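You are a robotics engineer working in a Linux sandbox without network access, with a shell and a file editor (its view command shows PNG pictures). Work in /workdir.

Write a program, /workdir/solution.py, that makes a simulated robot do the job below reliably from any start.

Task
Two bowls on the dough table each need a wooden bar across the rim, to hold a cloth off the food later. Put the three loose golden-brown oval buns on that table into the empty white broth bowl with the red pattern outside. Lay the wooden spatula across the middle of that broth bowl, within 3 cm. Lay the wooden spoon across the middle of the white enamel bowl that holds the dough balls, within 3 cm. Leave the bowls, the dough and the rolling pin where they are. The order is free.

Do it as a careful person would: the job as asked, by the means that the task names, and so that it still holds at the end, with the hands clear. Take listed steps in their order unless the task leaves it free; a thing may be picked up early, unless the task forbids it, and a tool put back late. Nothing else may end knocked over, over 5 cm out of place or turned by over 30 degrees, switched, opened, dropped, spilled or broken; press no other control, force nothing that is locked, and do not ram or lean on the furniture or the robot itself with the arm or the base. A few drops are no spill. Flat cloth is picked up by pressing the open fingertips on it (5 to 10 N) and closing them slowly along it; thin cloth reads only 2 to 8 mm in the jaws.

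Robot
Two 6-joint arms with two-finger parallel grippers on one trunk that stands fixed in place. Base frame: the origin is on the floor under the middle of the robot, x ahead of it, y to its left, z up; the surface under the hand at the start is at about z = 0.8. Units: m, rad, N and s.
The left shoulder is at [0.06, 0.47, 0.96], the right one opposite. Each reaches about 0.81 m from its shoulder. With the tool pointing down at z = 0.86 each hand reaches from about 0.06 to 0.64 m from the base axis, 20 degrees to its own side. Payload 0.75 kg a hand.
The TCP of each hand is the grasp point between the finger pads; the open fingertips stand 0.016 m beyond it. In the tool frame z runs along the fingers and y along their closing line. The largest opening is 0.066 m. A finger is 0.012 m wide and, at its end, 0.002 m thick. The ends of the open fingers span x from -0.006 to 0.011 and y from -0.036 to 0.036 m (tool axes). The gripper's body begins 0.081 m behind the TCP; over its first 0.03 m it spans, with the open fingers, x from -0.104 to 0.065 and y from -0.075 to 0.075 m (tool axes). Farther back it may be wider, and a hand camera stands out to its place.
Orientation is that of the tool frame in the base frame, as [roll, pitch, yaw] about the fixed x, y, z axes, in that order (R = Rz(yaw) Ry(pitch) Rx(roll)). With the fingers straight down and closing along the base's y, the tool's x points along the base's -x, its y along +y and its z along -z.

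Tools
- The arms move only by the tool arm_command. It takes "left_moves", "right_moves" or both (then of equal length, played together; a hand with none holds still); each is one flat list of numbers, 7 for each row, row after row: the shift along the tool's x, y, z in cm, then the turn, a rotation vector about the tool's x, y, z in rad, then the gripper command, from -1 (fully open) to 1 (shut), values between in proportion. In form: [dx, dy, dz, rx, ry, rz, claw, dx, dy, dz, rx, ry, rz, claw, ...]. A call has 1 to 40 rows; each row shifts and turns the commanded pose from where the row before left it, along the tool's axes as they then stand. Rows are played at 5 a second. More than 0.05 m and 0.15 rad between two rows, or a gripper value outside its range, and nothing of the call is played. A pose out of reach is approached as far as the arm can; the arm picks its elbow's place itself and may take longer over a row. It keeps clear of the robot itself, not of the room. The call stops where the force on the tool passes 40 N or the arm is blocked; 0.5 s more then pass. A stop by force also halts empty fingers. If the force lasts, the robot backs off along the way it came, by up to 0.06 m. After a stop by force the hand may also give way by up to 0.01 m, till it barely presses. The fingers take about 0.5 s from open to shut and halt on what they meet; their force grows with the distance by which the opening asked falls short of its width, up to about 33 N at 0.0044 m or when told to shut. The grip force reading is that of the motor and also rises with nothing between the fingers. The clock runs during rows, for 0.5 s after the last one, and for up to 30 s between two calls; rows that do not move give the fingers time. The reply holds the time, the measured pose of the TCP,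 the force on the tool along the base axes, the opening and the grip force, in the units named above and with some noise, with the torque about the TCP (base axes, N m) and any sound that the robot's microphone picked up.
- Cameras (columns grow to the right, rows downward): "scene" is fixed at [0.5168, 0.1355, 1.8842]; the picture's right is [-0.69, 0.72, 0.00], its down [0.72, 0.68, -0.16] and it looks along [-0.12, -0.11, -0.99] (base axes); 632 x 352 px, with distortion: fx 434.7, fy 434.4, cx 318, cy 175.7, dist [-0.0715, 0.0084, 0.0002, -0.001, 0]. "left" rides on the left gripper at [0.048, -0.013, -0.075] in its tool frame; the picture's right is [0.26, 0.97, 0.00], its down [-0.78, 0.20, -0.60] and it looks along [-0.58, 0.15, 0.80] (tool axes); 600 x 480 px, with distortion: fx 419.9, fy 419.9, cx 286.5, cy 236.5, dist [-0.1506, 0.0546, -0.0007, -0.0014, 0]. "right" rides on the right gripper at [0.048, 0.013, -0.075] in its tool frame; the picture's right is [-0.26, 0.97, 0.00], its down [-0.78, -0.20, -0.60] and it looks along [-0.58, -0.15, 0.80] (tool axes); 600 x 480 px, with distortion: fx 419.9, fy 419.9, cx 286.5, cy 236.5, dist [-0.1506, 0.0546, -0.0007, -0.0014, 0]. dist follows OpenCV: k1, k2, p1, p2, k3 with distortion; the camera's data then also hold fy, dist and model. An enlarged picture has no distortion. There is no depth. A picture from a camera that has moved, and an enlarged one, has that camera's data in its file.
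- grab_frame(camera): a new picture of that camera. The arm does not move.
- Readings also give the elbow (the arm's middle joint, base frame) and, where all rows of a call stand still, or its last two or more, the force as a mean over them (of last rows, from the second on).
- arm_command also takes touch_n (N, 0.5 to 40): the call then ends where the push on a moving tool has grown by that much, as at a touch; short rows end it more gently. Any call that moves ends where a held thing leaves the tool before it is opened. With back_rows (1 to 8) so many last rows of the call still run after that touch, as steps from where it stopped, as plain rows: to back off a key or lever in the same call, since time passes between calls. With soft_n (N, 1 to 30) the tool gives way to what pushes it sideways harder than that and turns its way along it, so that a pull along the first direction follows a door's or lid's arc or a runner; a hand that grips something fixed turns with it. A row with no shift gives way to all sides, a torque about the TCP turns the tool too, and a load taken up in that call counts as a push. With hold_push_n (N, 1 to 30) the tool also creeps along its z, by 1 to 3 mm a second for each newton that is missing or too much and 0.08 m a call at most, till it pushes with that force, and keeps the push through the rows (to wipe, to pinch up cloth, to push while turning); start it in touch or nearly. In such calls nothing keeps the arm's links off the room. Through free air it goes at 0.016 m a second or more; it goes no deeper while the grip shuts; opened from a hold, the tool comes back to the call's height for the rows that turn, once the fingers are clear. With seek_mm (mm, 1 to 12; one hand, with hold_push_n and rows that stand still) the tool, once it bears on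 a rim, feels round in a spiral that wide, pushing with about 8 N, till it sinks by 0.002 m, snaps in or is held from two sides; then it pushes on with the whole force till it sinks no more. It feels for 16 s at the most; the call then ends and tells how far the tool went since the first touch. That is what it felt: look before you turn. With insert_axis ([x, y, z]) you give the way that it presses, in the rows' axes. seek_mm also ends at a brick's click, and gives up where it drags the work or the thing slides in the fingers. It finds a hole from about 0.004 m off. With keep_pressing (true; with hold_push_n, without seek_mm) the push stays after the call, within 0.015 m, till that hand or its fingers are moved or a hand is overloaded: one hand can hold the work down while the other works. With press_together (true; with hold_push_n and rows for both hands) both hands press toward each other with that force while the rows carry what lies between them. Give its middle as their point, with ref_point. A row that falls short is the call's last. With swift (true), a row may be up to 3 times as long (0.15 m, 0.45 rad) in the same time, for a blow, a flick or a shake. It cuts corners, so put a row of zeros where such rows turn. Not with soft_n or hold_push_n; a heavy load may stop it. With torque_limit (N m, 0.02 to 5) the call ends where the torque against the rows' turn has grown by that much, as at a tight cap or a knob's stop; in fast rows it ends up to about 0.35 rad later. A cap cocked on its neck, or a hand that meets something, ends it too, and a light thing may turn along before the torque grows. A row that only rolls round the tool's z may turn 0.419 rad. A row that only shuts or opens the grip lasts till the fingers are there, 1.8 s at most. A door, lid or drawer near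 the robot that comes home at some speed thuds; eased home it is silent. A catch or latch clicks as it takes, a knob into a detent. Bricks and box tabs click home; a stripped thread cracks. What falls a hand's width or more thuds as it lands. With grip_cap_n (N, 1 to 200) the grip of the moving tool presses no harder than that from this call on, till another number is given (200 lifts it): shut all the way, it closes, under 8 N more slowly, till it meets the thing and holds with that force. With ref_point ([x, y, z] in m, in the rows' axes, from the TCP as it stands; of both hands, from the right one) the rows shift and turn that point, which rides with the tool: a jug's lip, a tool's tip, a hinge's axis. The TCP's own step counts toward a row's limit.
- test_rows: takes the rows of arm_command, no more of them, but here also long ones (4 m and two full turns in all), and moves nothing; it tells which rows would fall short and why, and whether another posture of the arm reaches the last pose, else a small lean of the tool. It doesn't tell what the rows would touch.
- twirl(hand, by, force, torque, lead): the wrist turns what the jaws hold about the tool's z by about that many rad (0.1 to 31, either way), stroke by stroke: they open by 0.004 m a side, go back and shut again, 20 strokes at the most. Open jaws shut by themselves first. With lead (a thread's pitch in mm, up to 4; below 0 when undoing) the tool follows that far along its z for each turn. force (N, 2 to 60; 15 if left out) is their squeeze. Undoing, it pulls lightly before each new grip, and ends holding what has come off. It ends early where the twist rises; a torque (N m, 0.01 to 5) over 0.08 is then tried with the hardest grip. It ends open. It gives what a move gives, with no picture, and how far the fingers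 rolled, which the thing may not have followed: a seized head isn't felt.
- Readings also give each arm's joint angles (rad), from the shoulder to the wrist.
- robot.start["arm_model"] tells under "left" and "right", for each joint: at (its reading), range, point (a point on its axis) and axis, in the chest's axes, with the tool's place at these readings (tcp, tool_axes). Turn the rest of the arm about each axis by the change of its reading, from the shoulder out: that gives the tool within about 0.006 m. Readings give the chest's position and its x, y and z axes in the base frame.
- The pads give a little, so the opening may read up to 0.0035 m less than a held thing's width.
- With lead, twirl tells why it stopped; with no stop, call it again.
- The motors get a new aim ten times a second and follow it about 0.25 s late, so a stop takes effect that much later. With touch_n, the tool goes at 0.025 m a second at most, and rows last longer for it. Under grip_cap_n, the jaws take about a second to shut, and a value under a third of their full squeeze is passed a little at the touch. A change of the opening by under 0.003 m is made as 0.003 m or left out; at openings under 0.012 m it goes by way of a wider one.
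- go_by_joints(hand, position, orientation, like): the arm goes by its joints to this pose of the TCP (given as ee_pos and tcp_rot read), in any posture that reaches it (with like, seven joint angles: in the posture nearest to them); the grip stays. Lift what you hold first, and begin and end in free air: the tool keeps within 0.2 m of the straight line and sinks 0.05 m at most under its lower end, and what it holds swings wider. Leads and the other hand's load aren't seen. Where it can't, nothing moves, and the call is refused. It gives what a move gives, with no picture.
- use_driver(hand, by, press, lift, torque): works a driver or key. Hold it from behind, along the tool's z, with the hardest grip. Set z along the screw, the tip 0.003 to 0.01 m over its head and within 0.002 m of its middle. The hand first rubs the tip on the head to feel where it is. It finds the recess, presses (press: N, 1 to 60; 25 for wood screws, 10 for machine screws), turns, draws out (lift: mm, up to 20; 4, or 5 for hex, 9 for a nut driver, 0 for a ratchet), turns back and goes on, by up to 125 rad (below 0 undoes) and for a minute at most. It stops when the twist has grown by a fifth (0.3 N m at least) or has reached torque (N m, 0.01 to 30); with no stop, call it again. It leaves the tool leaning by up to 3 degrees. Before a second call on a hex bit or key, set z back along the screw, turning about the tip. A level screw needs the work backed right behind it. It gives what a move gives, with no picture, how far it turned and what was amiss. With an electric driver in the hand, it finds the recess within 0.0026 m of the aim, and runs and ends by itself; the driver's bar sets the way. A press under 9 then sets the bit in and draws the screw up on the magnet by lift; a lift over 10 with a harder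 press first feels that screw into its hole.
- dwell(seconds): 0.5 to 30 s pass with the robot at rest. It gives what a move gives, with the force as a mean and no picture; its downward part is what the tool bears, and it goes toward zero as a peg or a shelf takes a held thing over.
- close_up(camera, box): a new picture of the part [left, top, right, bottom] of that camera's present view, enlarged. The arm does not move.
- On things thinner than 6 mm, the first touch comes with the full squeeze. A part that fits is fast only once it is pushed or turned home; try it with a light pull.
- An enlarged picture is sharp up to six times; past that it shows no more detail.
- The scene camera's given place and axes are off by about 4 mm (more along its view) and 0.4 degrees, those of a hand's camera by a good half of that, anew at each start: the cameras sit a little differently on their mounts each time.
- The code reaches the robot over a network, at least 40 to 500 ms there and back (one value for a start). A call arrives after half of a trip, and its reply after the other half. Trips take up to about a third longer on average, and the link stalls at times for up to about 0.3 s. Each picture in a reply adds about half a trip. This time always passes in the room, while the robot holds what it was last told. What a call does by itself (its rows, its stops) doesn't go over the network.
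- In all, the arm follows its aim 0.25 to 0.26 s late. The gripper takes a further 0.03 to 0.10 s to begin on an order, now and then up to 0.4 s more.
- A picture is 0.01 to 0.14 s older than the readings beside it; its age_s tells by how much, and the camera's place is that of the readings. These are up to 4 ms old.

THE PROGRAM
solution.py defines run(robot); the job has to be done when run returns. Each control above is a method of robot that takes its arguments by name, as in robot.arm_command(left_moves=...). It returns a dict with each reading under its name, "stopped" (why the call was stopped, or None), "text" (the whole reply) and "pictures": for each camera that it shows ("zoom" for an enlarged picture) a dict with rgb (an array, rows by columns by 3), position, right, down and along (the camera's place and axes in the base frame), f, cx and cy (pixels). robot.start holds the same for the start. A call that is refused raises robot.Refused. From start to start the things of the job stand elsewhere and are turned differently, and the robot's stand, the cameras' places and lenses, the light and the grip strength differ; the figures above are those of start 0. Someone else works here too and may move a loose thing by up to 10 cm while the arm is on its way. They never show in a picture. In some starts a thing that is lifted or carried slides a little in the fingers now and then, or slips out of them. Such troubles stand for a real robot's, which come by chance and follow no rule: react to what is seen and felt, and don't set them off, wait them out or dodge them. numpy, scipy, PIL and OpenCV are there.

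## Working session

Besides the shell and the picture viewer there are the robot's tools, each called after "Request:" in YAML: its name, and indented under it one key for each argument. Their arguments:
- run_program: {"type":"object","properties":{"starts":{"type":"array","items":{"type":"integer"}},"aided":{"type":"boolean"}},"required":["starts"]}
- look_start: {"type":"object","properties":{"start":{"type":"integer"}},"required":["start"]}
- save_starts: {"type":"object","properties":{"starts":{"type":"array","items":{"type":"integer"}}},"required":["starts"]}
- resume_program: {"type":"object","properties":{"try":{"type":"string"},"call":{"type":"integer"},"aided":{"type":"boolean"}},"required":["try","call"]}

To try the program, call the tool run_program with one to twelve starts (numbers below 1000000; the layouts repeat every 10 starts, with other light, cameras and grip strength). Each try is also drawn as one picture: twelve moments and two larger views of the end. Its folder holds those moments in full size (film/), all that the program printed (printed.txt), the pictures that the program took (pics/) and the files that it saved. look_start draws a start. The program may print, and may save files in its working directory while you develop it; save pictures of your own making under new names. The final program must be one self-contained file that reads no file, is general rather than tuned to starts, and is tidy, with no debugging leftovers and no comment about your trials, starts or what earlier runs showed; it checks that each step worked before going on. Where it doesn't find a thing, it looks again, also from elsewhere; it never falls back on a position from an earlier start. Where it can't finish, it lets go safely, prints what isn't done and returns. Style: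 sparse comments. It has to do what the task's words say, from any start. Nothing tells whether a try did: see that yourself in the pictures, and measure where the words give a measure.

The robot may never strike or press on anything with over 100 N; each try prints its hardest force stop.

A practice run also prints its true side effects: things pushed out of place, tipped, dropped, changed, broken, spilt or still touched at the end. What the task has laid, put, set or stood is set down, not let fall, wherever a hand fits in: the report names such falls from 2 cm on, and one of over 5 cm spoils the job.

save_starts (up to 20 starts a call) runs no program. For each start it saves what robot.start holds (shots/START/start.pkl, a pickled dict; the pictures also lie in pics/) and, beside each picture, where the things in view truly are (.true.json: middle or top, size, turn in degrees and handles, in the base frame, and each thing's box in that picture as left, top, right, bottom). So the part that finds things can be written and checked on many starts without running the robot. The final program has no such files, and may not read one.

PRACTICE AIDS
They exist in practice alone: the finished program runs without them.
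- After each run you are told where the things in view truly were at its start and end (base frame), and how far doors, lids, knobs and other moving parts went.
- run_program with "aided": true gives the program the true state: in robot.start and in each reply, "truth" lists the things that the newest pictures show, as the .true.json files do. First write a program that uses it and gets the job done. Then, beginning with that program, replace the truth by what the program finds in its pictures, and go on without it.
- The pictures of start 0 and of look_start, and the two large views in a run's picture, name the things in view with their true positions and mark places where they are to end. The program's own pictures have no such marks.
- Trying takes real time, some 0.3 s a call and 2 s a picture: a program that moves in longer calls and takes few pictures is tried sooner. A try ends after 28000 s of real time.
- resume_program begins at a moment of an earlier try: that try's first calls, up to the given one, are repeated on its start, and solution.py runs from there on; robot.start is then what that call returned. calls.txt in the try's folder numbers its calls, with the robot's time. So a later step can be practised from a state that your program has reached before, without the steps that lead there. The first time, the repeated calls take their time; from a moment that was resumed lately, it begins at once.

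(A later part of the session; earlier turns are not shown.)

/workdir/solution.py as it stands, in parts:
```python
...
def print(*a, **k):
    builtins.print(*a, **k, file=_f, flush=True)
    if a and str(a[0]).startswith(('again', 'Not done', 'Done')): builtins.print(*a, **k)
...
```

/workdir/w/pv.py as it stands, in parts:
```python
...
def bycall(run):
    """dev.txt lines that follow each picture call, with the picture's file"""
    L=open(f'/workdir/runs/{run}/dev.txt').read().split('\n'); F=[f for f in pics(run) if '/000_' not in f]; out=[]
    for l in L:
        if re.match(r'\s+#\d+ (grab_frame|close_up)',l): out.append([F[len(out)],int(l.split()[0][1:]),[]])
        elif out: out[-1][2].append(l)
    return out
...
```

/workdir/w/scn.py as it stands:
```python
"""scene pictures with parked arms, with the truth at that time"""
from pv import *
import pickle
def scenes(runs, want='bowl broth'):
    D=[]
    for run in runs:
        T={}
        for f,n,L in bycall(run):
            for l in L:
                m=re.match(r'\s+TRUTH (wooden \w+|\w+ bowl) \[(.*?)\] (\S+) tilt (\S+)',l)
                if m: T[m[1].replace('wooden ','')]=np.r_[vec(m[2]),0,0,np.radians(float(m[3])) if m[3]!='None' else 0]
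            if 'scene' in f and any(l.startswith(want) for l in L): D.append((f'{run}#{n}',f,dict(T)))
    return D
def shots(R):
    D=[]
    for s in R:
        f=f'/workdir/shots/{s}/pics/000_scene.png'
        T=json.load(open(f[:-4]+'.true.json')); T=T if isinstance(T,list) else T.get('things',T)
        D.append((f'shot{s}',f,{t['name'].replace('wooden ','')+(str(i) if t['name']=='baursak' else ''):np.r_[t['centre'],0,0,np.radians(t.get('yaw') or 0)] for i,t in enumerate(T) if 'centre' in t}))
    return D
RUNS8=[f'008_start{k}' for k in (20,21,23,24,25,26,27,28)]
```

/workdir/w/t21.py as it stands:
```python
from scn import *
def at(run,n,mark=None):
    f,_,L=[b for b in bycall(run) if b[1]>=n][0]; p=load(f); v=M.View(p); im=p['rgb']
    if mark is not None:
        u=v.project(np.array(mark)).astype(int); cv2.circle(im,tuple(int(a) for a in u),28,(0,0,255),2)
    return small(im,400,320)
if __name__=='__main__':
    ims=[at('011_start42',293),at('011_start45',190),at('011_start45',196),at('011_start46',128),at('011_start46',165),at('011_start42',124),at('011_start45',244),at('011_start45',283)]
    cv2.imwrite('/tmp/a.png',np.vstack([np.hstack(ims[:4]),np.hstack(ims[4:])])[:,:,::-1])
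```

Request:
run_program:
  starts: [420,421,422,423,424,425,426,427,428,429]
  aided: true

```text
start 420: the program ran to its end; ended at 279 s after 230 calls; force stops 0; side effects: none; picture: runs/020_start420/film.png
truly, at the start (base frame, m): baursak middle [0.321, 0.209, 0.814], turned -10.0 degrees; broth bowl middle [0.5, 0.16, 0.836], turned 90.0 degrees; baursak middle [0.366, 0.0, 0.814], turned -35.0 degrees; baursak middle [0.373, 0.066, 0.814], turned 1.0 degrees; wooden spoon middle [0.444, -0.303, 0.808], turned 180.0 degrees; enamel bowl middle [0.53, -0.06, 0.835], turned 90.0 degrees; wooden spatula middle [0.412, 0.32, 0.806], turned -180.0 degrees; chilled dough ball middle [0.487, -0.085, 0.821], turned 90.0 degrees; chilled dough ball middle [0.53, -0.025, 0.82], turned 90.0 degrees; rolling pin middle [0.625, 0.24, 0.824], turned -90.0 degrees; chilled dough ball middle [0.573, -0.085, 0.822], turned 90.0 degrees
truly, at the end (base frame, m): baursak middle [0.512, 0.147, 0.822], turned -15.0 degrees; broth bowl middle [0.5, 0.16, 0.836], turned 90.0 degrees; baursak middle [0.472, 0.142, 0.835], turned 50.0 degrees; baursak middle [0.483, 0.18, 0.825], turned 82.0 degrees; wooden spoon middle [0.534, -0.061, 0.878], turned -164.0 degrees; enamel bowl middle [0.53, -0.06, 0.835], turned 90.0 degrees; wooden spatula middle [0.504, 0.158, 0.877], turned -180.0 degrees
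truly, parts that move: rusk mill crank turns from 0 (shut) to 360 (open) degrees: 0 at the start, 0 to 0 on the way, 0 at the end; wafer iron switch turns from -12 (shut) to 12 (open) degrees: -12 at the start, -12 to -12 on the way, -12 at the end; dough roller crank turns from 0 (shut) to 360 (open) degrees: -0 at the start, -0 to -0 on the way, -0 at the end
again: it slipped out of the fingers
Done.

start 421: the program ran to its end; ended at 271 s after 237 calls; force stops 0; side effects: none; picture: runs/020_start421/film.png
truly, at the start (base frame, m): baursak middle [0.349, 0.148, 0.814], turned 155.0 degrees; broth bowl middle [0.519, 0.222, 0.836], turned 170.0 degrees; baursak middle [0.422, -0.046, 0.814], turned -31.0 degrees; baursak middle [0.381, 0.065, 0.814], turned -121.0 degrees; wooden spoon middle [0.442, -0.259, 0.808], turned -180.0 degrees; enamel bowl middle [0.58, -0.06, 0.835], turned 90.0 degrees; wooden spatula middle [0.438, 0.415, 0.806], turned -180.0 degrees; chilled dough ball middle [0.537, -0.085, 0.821], turned 90.0 degrees; chilled dough ball middle [0.58, -0.025, 0.82], turned 90.0 degrees; chilled dough ball middle [0.623, -0.085, 0.822], turned 90.0 degrees; rolling pin middle [0.675, 0.24, 0.824], turned -90.0 degrees
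truly, at the end (base frame, m): baursak middle [0.522, 0.215, 0.822], turned 156.0 degrees; broth bowl middle [0.519, 0.222, 0.836], turned 170.0 degrees; baursak middle [0.547, 0.235, 0.838], turned 32.0 degrees; baursak middle [0.509, 0.251, 0.834], turned -69.0 degrees; wooden spoon middle [0.582, -0.058, 0.878], turned -162.0 degrees; enamel bowl middle [0.58, -0.06, 0.835], turned 90.0 degrees; wooden spatula middle [0.525, 0.221, 0.877], turned -180.0 degrees
truly, parts that move: rusk mill crank turns from 0 (shut) to 360 (open) degrees: 0 at the start, 0 to 0 on the way, 0 at the end; wafer iron switch turns from -12 (shut) to 12 (open) degrees: -12 at the start, -12 to -12 on the way, -12 at the end; dough roller crank turns from 0 (shut) to 360 (open) degrees: -0 at the start, -0 to -0 on the way, -0 at the end
again: it slipped out of the fingers
Done.

start 422: the program ran to its end; ended at 270 s after 203 calls; force stops 0; side effects: none; picture: runs/020_start422/film.png
truly, at the start (base frame, m): baursak middle [0.335, 0.154, 0.814], turned 95.0 degrees; broth bowl middle [0.493, 0.142, 0.836], turned 179.0 degrees; baursak middle [0.312, -0.144, 0.814], turned 69.0 degrees; baursak middle [0.338, 0.057, 0.814], turned 4.0 degrees; wooden spoon middle [0.45, -0.353, 0.808], turned 180.0 degrees; enamel bowl middle [0.53, -0.06, 0.835], turned 90.0 degrees; wooden spatula middle [0.422, 0.313, 0.806], turned -180.0 degrees; chilled dough ball middle [0.487, -0.085, 0.821], turned 90.0 degrees; chilled dough ball middle [0.53, -0.025, 0.82], turned 90.0 degrees; chilled dough ball middle [0.573, -0.085, 0.822], turned 90.0 degrees; lump of dough middle [0.646, -0.243, 0.821]
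truly, at the end (base frame, m): baursak middle [0.511, 0.132, 0.823], turned 105.0 degrees; broth bowl middle [0.493, 0.142, 0.836], turned 179.0 degrees; baursak middle [0.497, 0.172, 0.83], turned 67.0 degrees; baursak middle [0.468, 0.142, 0.825], turned 8.0 degrees; wooden spoon middle [0.536, -0.058, 0.878], turned -165.0 degrees; enamel bowl middle [0.53, -0.06, 0.835], turned 90.0 degrees; wooden spatula middle [0.5, 0.144, 0.877], turned 179.0 degrees
truly, parts that move: dough roller crank turns from 0 (shut) to 360 (open) degrees: -0 at the start, -0 to -0 on the way, -0 at the end; wafer iron switch turns from -12 (shut) to 12 (open) degrees: -12 at the start, -12 to -12 on the way, -12 at the end
Done.

start 423: the program ran to its end; ended at 327 s after 218 calls; force stops 0; side effects: none; picture: runs/020_start423/film.png
truly, at the start (base frame, m): baursak middle [0.389, 0.261, 0.814], turned 155.0 degrees; broth bowl middle [0.54, 0.21, 0.836], turned 7.0 degrees; baursak middle [0.355, 0.03, 0.814], turned 6.0 degrees; baursak middle [0.403, 0.139, 0.814], turned 35.0 degrees; wooden spoon middle [0.45, -0.283, 0.808], turned -180.0 degrees; enamel bowl middle [0.58, -0.01, 0.835], turned 90.0 degrees; wooden spatula middle [0.486, 0.455, 0.806], turned -180.0 degrees; chilled dough ball middle [0.537, -0.035, 0.821], turned 90.0 degrees; chilled dough ball middle [0.58, 0.025, 0.82], turned 90.0 degrees; chilled dough ball middle [0.623, -0.035, 0.822], turned 90.0 degrees
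truly, at the end (base frame, m): baursak middle [0.539, 0.191, 0.822], turned 150.0 degrees; broth bowl middle [0.536, 0.211, 0.836], turned 6.0 degrees; baursak middle [0.504, 0.211, 0.835], turned 14.0 degrees; baursak middle [0.535, 0.232, 0.822], turned -26.0 degrees; wooden spoon middle [0.588, 0.002, 0.878], turned -149.0 degrees; enamel bowl middle [0.58, -0.01, 0.835], turned 90.0 degrees; wooden spatula middle [0.542, 0.209, 0.877], turned 174.0 degrees
truly, parts that move: rusk mill crank turns from 0 (shut) to 360 (open) degrees: 0 at the start, 0 to 0 on the way, 0 at the end; wafer iron switch turns from -12 (shut) to 12 (open) degrees: -12 at the start, -12 to -12 on the way, -12 at the end; dough roller crank turns from 0 (shut) to 360 (open) degrees: -0 at the start, -0 to -0 on the way, -0 at the end
again: the handle is not where it was
Done.

start 424: the program ran to its end; ended at 255 s after 204 calls; force stops 0; side effects: none; picture: runs/020_start424/film.png
truly, at the start (base frame, m): baursak middle [0.405, 0.182, 0.814], turned -14.0 degrees; broth bowl middle [0.55, 0.11, 0.836], turned 90.0 degrees; baursak middle [0.34, 0.049, 0.814], turned 90.0 degrees; baursak middle [0.357, 0.115, 0.814], turned -172.0 degrees; wooden spoon middle [0.587, -0.39, 0.808], turned 180.0 degrees; enamel bowl middle [0.58, -0.11, 0.835], turned 90.0 degrees; wooden spatula middle [0.47, 0.311, 0.806], turned -180.0 degrees; chilled dough ball middle [0.537, -0.135, 0.821], turned 90.0 degrees; chilled dough ball middle [0.58, -0.075, 0.82], turned 90.0 degrees; chilled dough ball middle [0.623, -0.135, 0.822], turned 90.0 degrees; rolling pin middle [0.675, 0.19, 0.824], turned -90.0 degrees
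truly, at the end (base frame, m): baursak middle [0.555, 0.089, 0.824], turned -58.0 degrees; broth bowl middle [0.542, 0.108, 0.836], turned 87.0 degrees; baursak middle [0.556, 0.127, 0.827], turned 148.0 degrees; baursak middle [0.52, 0.113, 0.823], turned 95.0 degrees; wooden spoon middle [0.585, -0.108, 0.878], turned -170.0 degrees; enamel bowl middle [0.58, -0.11, 0.835], turned 90.0 degrees; wooden spatula middle [0.545, 0.105, 0.877], turned 172.0 degrees
truly, parts that move: rusk mill crank turns from 0 (shut) to 360 (open) degrees: 0 at the start, 0 to 0 on the way, 0 at the end; wafer iron switch turns from -12 (shut) to 12 (open) degrees: -12 at the start, -12 to -12 on the way, -12 at the end; wafer iron lid turns from 0 (shut) to 100 (open) degrees: -0 at the start, -0 to -0 on the way, -0 at the end; dough roller crank turns from 0 (shut) to 360 (open) degrees: -0 at the start, -0 to -0 on the way, -0 at the end
Done.

start 425: the program ran to its end; ended at 332 s after 214 calls; force stops 0; side effects: none; picture: runs/020_start425/film.png
truly, at the start (base frame, m): baursak middle [0.328, 0.182, 0.814], turned -44.0 degrees; broth bowl middle [0.499, 0.172, 0.836], turned -175.0 degrees; baursak middle [0.325, -0.095, 0.814], turned -96.0 degrees; baursak middle [0.351, 0.102, 0.814], turned -27.0 degrees; wooden spoon middle [0.438, -0.248, 0.808], turned 180.0 degrees; enamel bowl middle [0.53, -0.06, 0.835], turned 90.0 degrees; wooden spatula middle [0.44, 0.332, 0.806], turned -180.0 degrees; chilled dough ball middle [0.487, -0.085, 0.821], turned 90.0 degrees; chilled dough ball middle [0.53, -0.025, 0.82], turned 90.0 degrees; chilled dough ball middle [0.573, -0.085, 0.822], turned 90.0 degrees; rolling pin middle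 [0.625, 0.24, 0.824], turned -90.0 degrees
truly, at the end (base frame, m): baursak middle [0.516, 0.165, 0.822], turned -22.0 degrees; broth bowl middle [0.499, 0.172, 0.836], turned -174.0 degrees; baursak middle [0.479, 0.155, 0.832], turned 23.0 degrees; baursak middle [0.479, 0.189, 0.825], turned -10.0 degrees; wooden spoon middle [0.537, -0.058, 0.878], turned -170.0 degrees; enamel bowl middle [0.53, -0.06, 0.835], turned 90.0 degrees; wooden spatula middle [0.509, 0.176, 0.877], turned 169.0 degrees
truly, parts that move: dough roller crank turns from 0 (shut) to 360 (open) degrees: -0 at the start, -0 to -0 on the way, -0 at the end; wafer iron switch turns from -12 (shut) to 12 (open) degrees: -12 at the start, -12 to -12 on the way, -12 at the end
again: the handle is not where it was
solution.py:773: RuntimeWarning: invalid value encountered in arccos
  print("bar plan", hand.side, plan.cost, np.degrees([np.arccos(-way[2]), plan.goal[5]]))  #DEV
Done.

start 426: the program ran to its end; ended at 338 s after 211 calls; force stops 0; side effects: none; picture: runs/020_start426/film.png
truly, at the start (base frame, m): baursak middle [0.323, 0.166, 0.814], turned -169.0 degrees; broth bowl middle [0.5, 0.11, 0.836], turned 90.0 degrees; baursak middle [0.311, -0.054, 0.814], turned 3.0 degrees; baursak middle [0.347, 0.04, 0.814], turned -88.0 degrees; wooden spoon middle [0.412, -0.298, 0.808], turned -180.0 degrees; enamel bowl middle [0.53, -0.11, 0.835], turned 90.0 degrees; wooden spatula middle [0.42, 0.316, 0.806], turned -180.0 degrees; chilled dough ball middle [0.487, -0.135, 0.821], turned 90.0 degrees; chilled dough ball middle [0.53, -0.075, 0.82], turned 90.0 degrees; chilled dough ball middle [0.573, -0.135, 0.822], turned 90.0 degrees
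truly, at the end (base frame, m): baursak middle [0.511, 0.095, 0.823], turned 156.0 degrees; broth bowl middle [0.5, 0.11, 0.836], turned 90.0 degrees; baursak middle [0.501, 0.135, 0.828], turned -59.0 degrees; baursak middle [0.471, 0.116, 0.829], turned -38.0 degrees; wooden spoon middle [0.532, -0.112, 0.878], turned -178.0 degrees; enamel bowl middle [0.53, -0.11, 0.835], turned 90.0 degrees; wooden spatula middle [0.506, 0.108, 0.877], turned 175.0 degrees
truly, parts that move: rusk mill crank turns from 0 (shut) to 360 (open) degrees: 0 at the start, 0 to 0 on the way, 0 at the end; wafer iron switch turns from -12 (shut) to 12 (open) degrees: -12 at the start, -12 to -12 on the way, -12 at the end; dough roller crank turns from 0 (shut) to 360 (open) degrees: -0 at the start, -0 to -0 on the way, -0 at the end
Done.

start 427: the program ran to its end; ended at 254 s after 203 calls; force stops 0; side effects: none; picture: runs/020_start427/film.png
truly, at the start (base frame, m): baursak middle [0.369, 0.216, 0.814], turned -79.0 degrees; broth bowl middle [0.542, 0.209, 0.836], turned 180.0 degrees; baursak middle [0.417, -0.049, 0.814], turned -139.0 degrees; baursak middle [0.392, 0.141, 0.814], turned 166.0 degrees; wooden spoon middle [0.445, -0.211, 0.808], turned 180.0 degrees; enamel bowl middle [0.58, -0.01, 0.835], turned 90.0 degrees; wooden spatula middle [0.435, 0.413, 0.806], turned -180.0 degrees; chilled dough ball middle [0.537, -0.035, 0.821], turned 90.0 degrees; rolling pin middle [0.675, 0.29, 0.824], turned -90.0 degrees; chilled dough ball middle [0.58, 0.025, 0.82], turned 90.0 degrees; chilled dough ball middle [0.623, -0.035, 0.822], turned 90.0 degrees; rusk middle [0.71, 0.551, 0.813], turned 0.0 degrees; rusk middle [0.685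, 0.594, 0.813], turned -120.0 degrees
truly, at the end (base frame, m): baursak middle [0.556, 0.204, 0.822], turned -23.0 degrees; broth bowl middle [0.541, 0.209, 0.836], turned 179.0 degrees; baursak middle [0.544, 0.236, 0.833], turned -140.0 degrees; baursak middle [0.514, 0.218, 0.826], turned 167.0 degrees; wooden spoon middle [0.581, -0.009, 0.878], turned -153.0 degrees; enamel bowl middle [0.58, -0.01, 0.835], turned 90.0 degrees; wooden spatula middle [0.546, 0.209, 0.877], turned -179.0 degrees
truly, parts that move: rusk mill crank turns from 0 (shut) to 360 (open) degrees: 0 at the start, 0 to 0 on the way, 0 at the end; wafer iron switch turns from -12 (shut) to 12 (open) degrees: -12 at the start, -12 to -12 on the way, -12 at the end; dough roller crank turns from 0 (shut) to 360 (open) degrees: -0 at the start, -0 to -0 on the way, -0 at the end
Done.

start 428: the program ran to its end; ended at 392 s after 272 calls; force stops 0; side effects: none; picture: runs/020_start428/film.png
truly, at the start (base frame, m): baursak middle [0.35, 0.146, 0.814], turned 5.0 degrees; broth bowl middle [0.55, 0.21, 0.836], turned 90.0 degrees; baursak middle [0.43, -0.014, 0.814], turned -85.0 degrees; baursak middle [0.427, 0.255, 0.814], turned 84.0 degrees; wooden spoon middle [0.48, -0.307, 0.808], turned -180.0 degrees; enamel bowl middle [0.58, -0.01, 0.835], turned 90.0 degrees; wooden spatula middle [0.444, 0.331, 0.806], turned -180.0 degrees; chilled dough ball middle [0.537, -0.035, 0.821], turned 90.0 degrees; chilled dough ball middle [0.58, 0.025, 0.82], turned 90.0 degrees; chilled dough ball middle [0.623, -0.035, 0.822], turned 90.0 degrees; rolling pin middle [0.675, 0.29, 0.824], turned -90.0 degrees
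truly, at the end (base frame, m): baursak middle [0.563, 0.188, 0.827], turned 3.0 degrees; broth bowl middle [0.582, 0.171, 0.836], turned 72.0 degrees; baursak middle [0.571, 0.148, 0.825], turned 95.0 degrees; baursak middle [0.602, 0.175, 0.822], turned 70.0 degrees; wooden spoon middle [0.581, -0.014, 0.878], turned -155.0 degrees; enamel bowl middle [0.58, -0.013, 0.835], turned 90.0 degrees; wooden spatula middle [0.589, 0.17, 0.877], turned -174.0 degrees
truly, parts that move: rusk mill crank turns from 0 (shut) to 360 (open) degrees: 0 at the start, 0 to 0 on the way, 0 at the end; wafer iron switch turns from -12 (shut) to 12 (open) degrees: -12 at the start, -12 to -12 on the way, -12 at the end; dough roller crank turns from 0 (shut) to 360 (open) degrees: -0 at the start, -0 to -0 on the way, -0 at the end
again: the handle is not where it was
again: the broth bowl has been moved
Done.

start 429: the program ran to its end; ended at 305 s after 226 calls; force stops 0; side effects: none; picture: runs/020_start429/film.png
truly, at the start (base frame, m): baursak middle [0.411, 0.176, 0.814], turned 42.0 degrees; broth bowl middle [0.55, 0.16, 0.836], turned 90.0 degrees; baursak middle [0.416, -0.1, 0.814], turned -54.0 degrees; baursak middle [0.403, 0.086, 0.814], turned 151.0 degrees; wooden spoon middle [0.475, -0.229, 0.808], turned 180.0 degrees; enamel bowl middle [0.58, -0.06, 0.835], turned 90.0 degrees; wooden spatula middle [0.46, 0.407, 0.806], turned -180.0 degrees; chilled dough ball middle [0.537, -0.085, 0.821], turned 90.0 degrees; chilled dough ball middle [0.58, -0.025, 0.82], turned 90.0 degrees; chilled dough ball middle [0.623, -0.085, 0.822], turned 90.0 degrees; rolling pin middle [0.675, 0.24, 0.824], turned -90.0 degrees
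truly, at the end (base frame, m): baursak middle [0.567, 0.148, 0.824], turned -9.0 degrees; broth bowl middle [0.55, 0.16, 0.836], turned 90.0 degrees; baursak middle [0.559, 0.183, 0.828], turned -32.0 degrees; baursak middle [0.525, 0.166, 0.825], turned 170.0 degrees; wooden spoon middle [0.584, -0.056, 0.878], turned -158.0 degrees; enamel bowl middle [0.58, -0.06, 0.835], turned 90.0 degrees; wooden spatula middle [0.557, 0.16, 0.877], turned -171.0 degrees
truly, parts that move: dough roller crank turns from 0 (shut) to 360 (open) degrees: -0 at the start, -0 to -0 on the way, -0 at the end; wafer iron switch turns from -12 (shut) to 12 (open) degrees: -12 at the start, -12 to -12 on the way, -12 at the end
again: the handle is not where it was
Done.
```

```bash
cd /workdir/w && python3 sm.py 020 | cut -c1-220 | sed -n '/start428/,/start429/p'; grep -n -E "TRUTH broth|TRUTH wooden spat|again|bar plan|^bar |bowl check" ../runs/020_start428/dev.txt | cut -c1-200
```

```text
5:      TRUTH broth bowl [0.55, 0.21, 0.836] 90.0 tilt 0 [0.8, 0.873]
10:      TRUTH wooden spatula [0.444, 0.331, 0.806] -180.0 tilt 0 [0.8, 0.811]
47:bowl check [0.5533 0.2073 0.873 ] 0.75664824 old [0.5533 0.2073 0.873 ] 0.75664824
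104:bowl check [0.5527 0.2047 0.873 ] 0.72918814 old [0.5527 0.2047 0.873 ] 0.72918814
157:bowl check [0.5533 0.2073 0.873 ] 0.6880607 old [0.5533 0.2073 0.873 ] 0.6880607
192:bar spatula [0.4477 0.3306 0.806  0.     0.     3.1416]
193:bar plan left 0.08726646259971647 [   5. -180.]
200:      TRUTH wooden spatula [0.487, 0.274, 0.806] -175.0 tilt 0 [0.8, 0.811]
202:again: the handle is not where it was
252:bar spoon [ 0.4784 -0.3148  0.806   0.      0.      3.1416]
253:bar plan right 0.8290313946973064 [  40. -155.]
275:bowl check [ 0.583  -0.0143  0.87  ] 0.8400453 old [ 0.583  -0.0143  0.87  ] 0.8400453
337:bar spatula [0.5068 0.2936 0.806  0.     0.     3.2377]
338:bar plan left 0.6372398630230192 [  35. -175.]
362:      TRUTH broth bowl [0.564, 0.209, 0.836] 79.0 tilt 0 [0.8, 0.873]
365:      TRUTH wooden spatula [0.536, 0.215, 0.905] -173.0 tilt 7 [0.895, 0.915]
366:bowl check [0.5683 0.2053 0.873 ] 0.7670185 old [0.5553 0.2157 0.873 ] 0.27022704
367:again: the broth bowl has been moved
383:      TRUTH broth bowl [0.582, 0.172, 0.837] 72.0 tilt 2 [0.798, 0.877]
387:      TRUTH wooden spatula [0.487, 0.275, 0.806] -171.0 tilt 0 [0.8, 0.811]
395:bar spatula [0.4901 0.2735 0.806  0.     0.     3.2961]
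396:bar plan left 0.3692457891787809 [  20. -175.]
421:      TRUTH wooden spatula [0.585, 0.174, 0.905] -175.0 tilt 8 [0.894, 0.916]
422:bowl check [0.586 0.169 0.873] 0.68990296 old [0.586 0.169 0.873] 0.68990296
440:      TRUTH broth bowl [0.582, 0.171, 0.836] 72.0 tilt 0 [0.8, 0.873]
445:      TRUTH wooden spatula [0.589, 0.17, 0.877] -174.0 tilt 10 [0.863, 0.891]Traceback (most recent call last):
  File "/workdir/w/sm.py", line 21, in <module>
    if l.startswith(('bun plan','bar plan')): x=vec(l); o.append(f" plan {x[-3]:.1f} {x[-2]:.0f} {x[-1]:.0f}")
                                                                          ~^^^^
IndexError: index -3 is out of bounds for axis 0 with size 2
```

View /workdir/runs/020_start428/film.png

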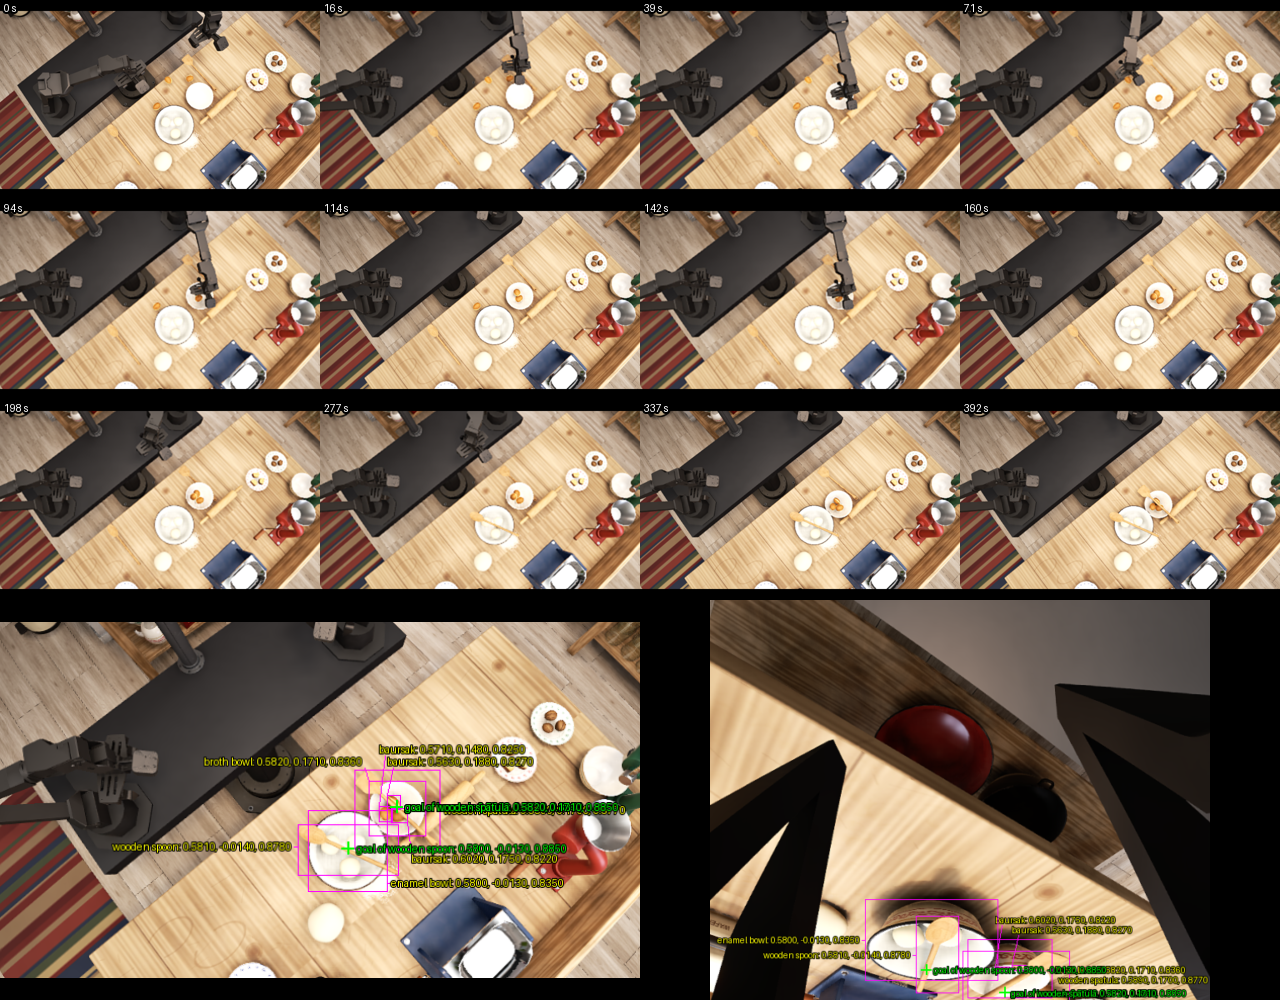

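```bash
cd /workdir/w && sed -i 's/x=vec(l); o.append/x=vec(l.replace("nan","0")); o.append/' sm.py && sed -n 290,394p ../runs/020_start428/dev.txt | grep -v -E "close_up|^buns|^bowl (broth|enamel)" | cut -c1-200; python3 - <<'E'
import sys; sys.path.insert(0,'/workdir/w')
from t21 import *
B=bycall('020_start428'); print([(n,f.split('/')[-1][4:-4]) for f,n,_ in B if n>185])
E
```

```text
  #182 t=257.2 r n=17 d=500 [ 0.131  -0.3014  1.0688] F [4.5, 8.5, 3.9] w 0.0656 0.0  
  #183 grab_frame scene
      TRUTH wooden spoon [0.581, -0.011, 0.878] -155.0 tilt 1 [0.869, 0.887]
find [ 0.587  -0.01    0.83    3.5779] {'spatula': (array([ 0.5904, -0.0146,  0.876 ,  0.    ,  3.5824]), 0.69), 'spoon': (array([ 0.5823, -0.0157,  0.876 ,  0.    ,  3.5801]), 0.99)}
find [0.665  0.323  0.83   1.5708] {'spatula': (array([0.6665, 0.3315, 0.806 , 0.    , 1.5841]), 0.52), 'spoon': (array([0.6683, 0.3363, 0.806 , 0.    , 1.5597]), 0.5)}
find [0.665  0.257  0.83   4.7124] {'spatula': (array([0.6665, 0.2624, 0.806 , 0.    , 4.7013]), 0.51), 'spoon': (array([0.6683, 0.2573, 0.806 , 0.    , 4.7279]), 0.52)}
find [0.665  0.329  0.83   1.5708] {'spatula': (array([0.6665, 0.3315, 0.806 , 0.    , 1.5841]), 0.52), 'spoon': (array([0.6679, 0.335 , 0.806 , 0.    , 1.5619]), 0.5)}
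find [0.665  0.254  0.83   4.7124] {'spatula': (array([0.6665, 0.2628, 0.806 , 0.    , 4.6991]), 0.51), 'spoon': (array([0.6683, 0.257 , 0.806 , 0.    , 4.7279]), 0.53)}
find [0.668  0.26   0.806  4.7124] {'spatula': (array([0.6667, 0.2627, 0.806 , 0.    , 4.6991]), 0.5), 'spoon': (array([0.668 , 0.2577, 0.806 , 0.    , 4.7257]), 0.51)}
find [0.668  0.335  0.806  1.5708] {'spatula': (array([0.6667, 0.3323, 0.806 , 0.    , 1.5886]), 0.5), 'spoon': (array([0.6677, 0.3363, 0.806 , 0.    , 1.5664]), 0.49)}
find [0.668  0.338  0.806  1.5708] {'spatula': (array([0.6667, 0.3323, 0.806 , 0.    , 1.5886]), 0.5), 'spoon': (array([0.6677, 0.3363, 0.806 , 0.    , 1.5664]), 0.49)}
find [0.668  0.26   0.806  4.7124] {'spatula': (array([0.6667, 0.2627, 0.806 , 0.    , 4.6991]), 0.5), 'spoon': (array([0.668 , 0.2577, 0.806 , 0.    , 4.7257]), 0.51)}
find [0.668  0.335  0.806  1.5708] {'spatula': (array([0.6663, 0.3313, 0.806 , 0.    , 1.5864]), 0.51), 'spoon': (array([0.6677, 0.3357, 0.806 , 0.    , 1.5686]), 0.5)}
find [0.668  0.338  0.806  1.5708] {'spatula': (array([0.6663, 0.3313, 0.806 , 0.    , 1.5864]), 0.51), 'spoon': (array([0.6677, 0.3357, 0.806 , 0.    , 1.5686]), 0.5)}
find [0.668  0.266  0.806  4.7124] {'spatula': (array([0.6673, 0.2657, 0.806 , 0.    , 4.7168]), 0.45), 'spoon': (array([0.6677, 0.2623, 0.806 , 0.    , 4.7235]), 0.46)}
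find [0.668  0.263  0.806  4.7124] {'spatula': (array([0.6673, 0.2657, 0.806 , 0.    , 4.7168]), 0.45), 'spoon': (array([0.6677, 0.2623, 0.806 , 0.    , 4.7235]), 0.46)}
find [0.491  0.272  0.806  3.2289] {'spatula': (array([0.4902, 0.2733, 0.806 , 0.    , 3.2311]), 0.71), 'spoon': (array([0.4779, 0.2727, 0.806 , 0.    , 3.2644]), 0.59)}
find [0.68   0.473  0.806  1.4835] {'spatula': (array([0.6814, 0.4629, 0.806 , 0.    , 1.4413]), 0.35), 'spoon': (array([0.68  , 0.4703, 0.806 , 0.    , 1.4613]), 0.39)}
find [0.683  0.464  0.806  1.4399] {'spatula': (array([0.6814, 0.4629, 0.806 , 0.    , 1.4399]), 0.35), 'spoon': (array([0.6813, 0.4716, 0.806 , 0.    , 1.4532]), 0.39)}
find [0.674 0.191 0.806 4.756] {'spatula': (array([0.6724, 0.2116, 0.806 , 0.    , 4.7671]), 0.38), 'spoon': (array([0.6726, 0.2016, 0.806 , 0.    , 4.7716]), 0.39)}
  #192 t=276.6 l n=11 d=202 [0.2405 0.1172 1.0562] F [-7.1, 12.8, -7.5] w 0.066 0.1  
  #193 grab_frame left
  #194 t=279.8 l n=11 d=206 [0.1313 0.2946 1.0598] F [4.2, -8.4, 4.4] w 0.066 0.1  
find [ 0.797  -0.028   0.806   0.3927] {'spatula': (array([ 0.6619, -0.0158,  0.8674, -0.2061,  0.4371]), 0.35), 'spoon': (array([ 0.6626, -0.0138,  0.8674, -0.2061,  0.4527]), 0.43)}
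find [ 0.797  -0.031   0.806   3.5343] {'spatula': (array([ 0.6687, -0.0113,  0.8682,  0.1805,  3.581 ]), 0.35), 'spoon': (array([ 0.6495, -0.0197,  0.8643,  0.1805,  3.5943]), 0.41)}
find [0.35   0.179  0.806  4.7124] {'spatula': (array([0.3503, 0.1789, 0.806 , 0.    , 4.7013]), 0.48), 'spoon': (array([0.349 , 0.1616, 0.806 , 0.    , 4.6924]), 0.46)}
find [0.572  0.512  0.806  0.8727] {'spatula': (array([0.5503, 0.4828, 0.806 , 0.    , 0.8282]), 0.57), 'spoon': (array([0.5478, 0.481 , 0.806 , 0.    , 0.8438]), 0.56)}
find [0.524 0.452 0.806 0.829] {'spatula': (array([0.5085, 0.4363, 0.806 , 0.    , 0.9024]), 0.57), 'spoon': (array([0.5259, 0.4566, 0.806 , 0.    , 0.829 ]), 0.61)}
find [0.521  0.452  0.806  0.8727] {'spatula': (array([0.5088, 0.4358, 0.806 , 0.    , 0.9193]), 0.58), 'spoon': (array([0.5255, 0.4547, 0.806 , 0.    , 0.8393]), 0.6)}
find [0.35   0.242  0.806  1.5708] {'spatula': (array([0.3509, 0.2336, 0.806 , 0.    , 1.5641]), 0.46), 'spoon': (array([0.3506, 0.2413, 0.806 , 0.    , 1.5552]), 0.47)}
find [0.347  0.242  0.806  1.5708] {'spatula': (array([0.3509, 0.2336, 0.806 , 0.    , 1.5641]), 0.46), 'spoon': (array([0.3506, 0.2413, 0.806 , 0.    , 1.5552]), 0.47)}
  #195 t=286.8 l n=11 d=146 [0.2375 0.4013 1.0588] F [-9.1, 1.3, -5.6] w 0.066 0.1  
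  #196 grab_frame left
  #197 t=290.1 l n=11 d=143 [0.133  0.3011 1.0584] F [-1.7, 8.0, -6.6] w 0.066 0.1  
find [0.599  0.302  0.806  0.0873] {'spatula': (array([0.5997, 0.3017, 0.806 , 0.    , 0.0895]), 0.63), 'spoon': (array([0.593 , 0.3018, 0.806 , 0.    , 0.0784]), 0.66)}
find [0.515  0.296  0.806  3.2289] {'spatula': (array([0.5068, 0.2936, 0.806 , 0.    , 3.2377]), 0.76), 'spoon': (array([0.5034, 0.2946, 0.806 , 0.    , 3.2222]), 0.76)}
bar spatula [0.5068 0.2936 0.806  0.     0.     3.2377]
bar plan left 0.6372398630230192 [  35. -175.]
  #198 t=296.9 l n=14 d=285 [0.4031 0.2799 0.9428] F [-9.6, 6.0, 0.8] w 0.0449 0.0  
  #199 t=298.8 l n=6 d=78 [0.4376 0.2817 0.876 ] F [-1.1, -0.7, 5.4] w 0.0449 0.1  
  #200 grab_frame left
sight handle [0.4803 0.2599 0.806 ] 0.7254445 guess [0.4789 0.2909 0.806 ] offset [ 0.0008 -0.0007  0.    ]
  #201 t=300.5 l n=3 d=45 [0.4543 0.2616 0.8397] F [-8.2, 7.4, 3.7] w 0.0449 0.0  
  #202 t=301.4 l n=1 d=5 [0.4561 0.2568 0.8401] F [-6.1, 6.0, 5.3] w 0.0449 0.1  
  #203 grab_frame left
sight handle [0.4802 0.2612 0.806 ] 0.7287637 guess [0.4803 0.2599 0.806 ] offset [ 0.0008 -0.0007  0.    ]
  #204 t=303.1 l n=3 d=23 [0.4756 0.2572 0.8303] F [-9.9, 5.8, 3.3] w 0.0449 0.1  
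  #205 t=304.1 l n=1 d=3 [0.4769 0.259  0.8301] F [-11.9, 7.1, 4.8] w 0.0449 0.1  
  #206 t=305.0 l n=1 d=3 [0.4777 0.2602 0.8273] F [-8.0, 3.8, 4.8] w 0.0449 0.0  
  #207 t=305.9 l n=1 d=4 [0.4779 0.2602 0.8232] F [-7.2, 4.4, 6.0] w 0.0449 0.1  
  #208 t=306.8 l n=1 d=4 [0.4787 0.2598 0.8203] F [-5.9, 3.9, 7.4] w 0.0449 0.4  
  #209 t=307.7 l n=1 d=4 [0.4797 0.2592 0.8202] F [-7.1, 1.4, 9.8] w 0.0452 0.7  
  #210 t=308.7 l n=1 d=3 [0.4797 0.2591 0.8201] F [-7.6, 1.9, 7.2] w 0.0452 0.4  
  #211 t=309.6 l n=1 d=3 [0.4795 0.2591 0.82  ] F [-2.8, 2.1, 2.5] w 0.0449 0.1  
lowered None [ 0.0023 -0.001   0.0033]
  #212 t=311.7 l n=5 d=0 [0.4796 0.2607 0.8199] F [-1.7, 1.2, 3.4] w 0.0099 33.2 {'grip_cap_n': 200} 
  #213 t=314.3 l n=9 d=130 [0.4763 0.2614 0.9332] F [-0.5, 0.5, -9.5] w 0.0099 33.2  
  #214 t=316.1 l n=5 d=78 [0.5313 0.2074 0.9472] F [-11.8, 10.2, -2.1] w 0.0099 32.7  
  #215 t=317.3 l n=2 d=26 [0.5316 0.2043 0.9213] F [-9.1, 8.1, 1.7] w 0.0099 32.9  
      TRUTH baursak [0.548, 0.223, 0.824] -33.0 tilt 14 [0.803, 0.845]
      TRUTH broth bowl [0.564, 0.209, 0.836] 79.0 tilt 0 [0.8, 0.873]
      TRUTH baursak [0.543, 0.192, 0.834] -88.0 tilt 54 [0.804, 0.864]
      TRUTH baursak [0.584, 0.202, 0.822] 70.0 tilt 0 [0.808, 0.837]
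      TRUTH wooden spatula [0.536, 0.215, 0.905] -173.0 tilt 7 [0.895, 0.915]
bowl check [0.5683 0.2053 0.873 ] 0.7670185 old [0.5553 0.2157 0.873 ] 0.27022704
again: the broth bowl has been moved
  #217 t=318.8 l n=2 d=20 [0.5307 0.204  0.9265] F [-4.1, 4.0, -6.5] w 0.0099 33.3  
  #218 t=320.5 l n=5 d=77 [0.4819 0.2552 0.9175] F [11.8, -11.0, -3.1] w 0.0099 33.4  
  #219 t=322.4 l n=6 d=78 [0.485  0.2624 0.8624] F [1.2, -0.6, 9.1] w 0.0099 33.0  
  #220 t=323.6 l n=2 d=23 [0.4791 0.2628 0.8368] F [-4.0, 5.7, 7.1] w 0.0099 33.1  
  #221 t=324.5 l n=1 d=3 [0.4793 0.263  0.8359] F [-1.7, 3.6, 10.2] w 0.0099 33.1  
  #222 t=325.4 l n=1 d=3 [0.4798 0.2636 0.8327] F [-2.7, 4.2, 9.7] w 0.0099 32.9  
  #223 t=326.3 l n=1 d=3 [0.4802 0.2635 0.8292] F [-1.1, 2.8, 9.3] w 0.0099 33.0  
  #224 t=327.2 l n=1 d=3 [0.4795 0.263  0.8247] F [0.3, 0.2, 5.5] w 0.0099 33.7  
  #225 t=328.2 l n=1 d=3 [0.4791 0.2616 0.8208] F [-1.6, 0.7, 7.4] w 0.0099 33.2  
  #226 t=329.7 l n=3 d=0 [0.479  0.2608 0.82  ] F [1.1, -1.6, 6.0] w 0.0299 0.0  
  #227 t=331.6 l n=6 d=90 [0.4728 0.2643 0.8899] F [-0.2, 0.8, -9.9] w 0.0299 0.0  
  #228 t=333.1 l n=4 d=86 [0.446  0.2768 0.9711] F [3.2, 0.2, -7.6] w 0.0299 0.1  
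  #229 t=336.7 l n=14 d=314 [0.1322 0.301  1.0629] F [2.1, -0.8, -7.4] w 0.066 0.1  
  #230 grab_frame scene
      TRUTH baursak [0.563, 0.188, 0.827] 2.0 tilt 88 [0.8, 0.854]
      TRUTH broth bowl [0.582, 0.172, 0.837] 72.0 tilt 2 [0.798, 0.877]
      TRUTH baursak [0.572, 0.148, 0.826] 95.0 tilt 151 [0.799, 0.854]
      TRUTH baursak [0.602, 0.176, 0.823] 71.0 tilt 2 [0.808, 0.839]
      TRUTH enamel bowl [0.58, -0.011, 0.835] 90.0 tilt 0 [0.8, 0.871]
      TRUTH wooden spatula [0.487, 0.275, 0.806] -171.0 tilt 0 [0.8, 0.811]
find [ 0.59   -0.01    0.83    3.5779] {'spatula': (array([ 0.5903, -0.0122,  0.876 ,  0.    ,  3.5535]), 0.69), 'spoon': (array([ 0.5826, -0.0162,  0.876 ,  0.    ,  3.5779]), 0.99)}
find [0.491  0.266  0.83   3.3161] {'spatula': (array([0.4901, 0.2735, 0.806 , 0.    , 3.2961]), 0.95), 'spoon': (array([0.4782, 0.272 , 0.806 , 0.    , 3.2961]), 0.76)}
[(186, 'zoom'), (187, 'zoom'), (188, 'zoom'), (189, 'zoom'), (190, 'zoom'), (191, 'zoom'), (193, 'left'), (196, 'left'), (200, 'left'), (203, 'left'), (216, 'zoom'), (230, 'scene'), (231, 'zoom'), (232, 'zoom'), (235, 'left'), (237, 'left'), (251, 'zoom'), (266, 'left'), (270, 'scene'), (271, 'zoom'), (272, 'zoom')]
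```

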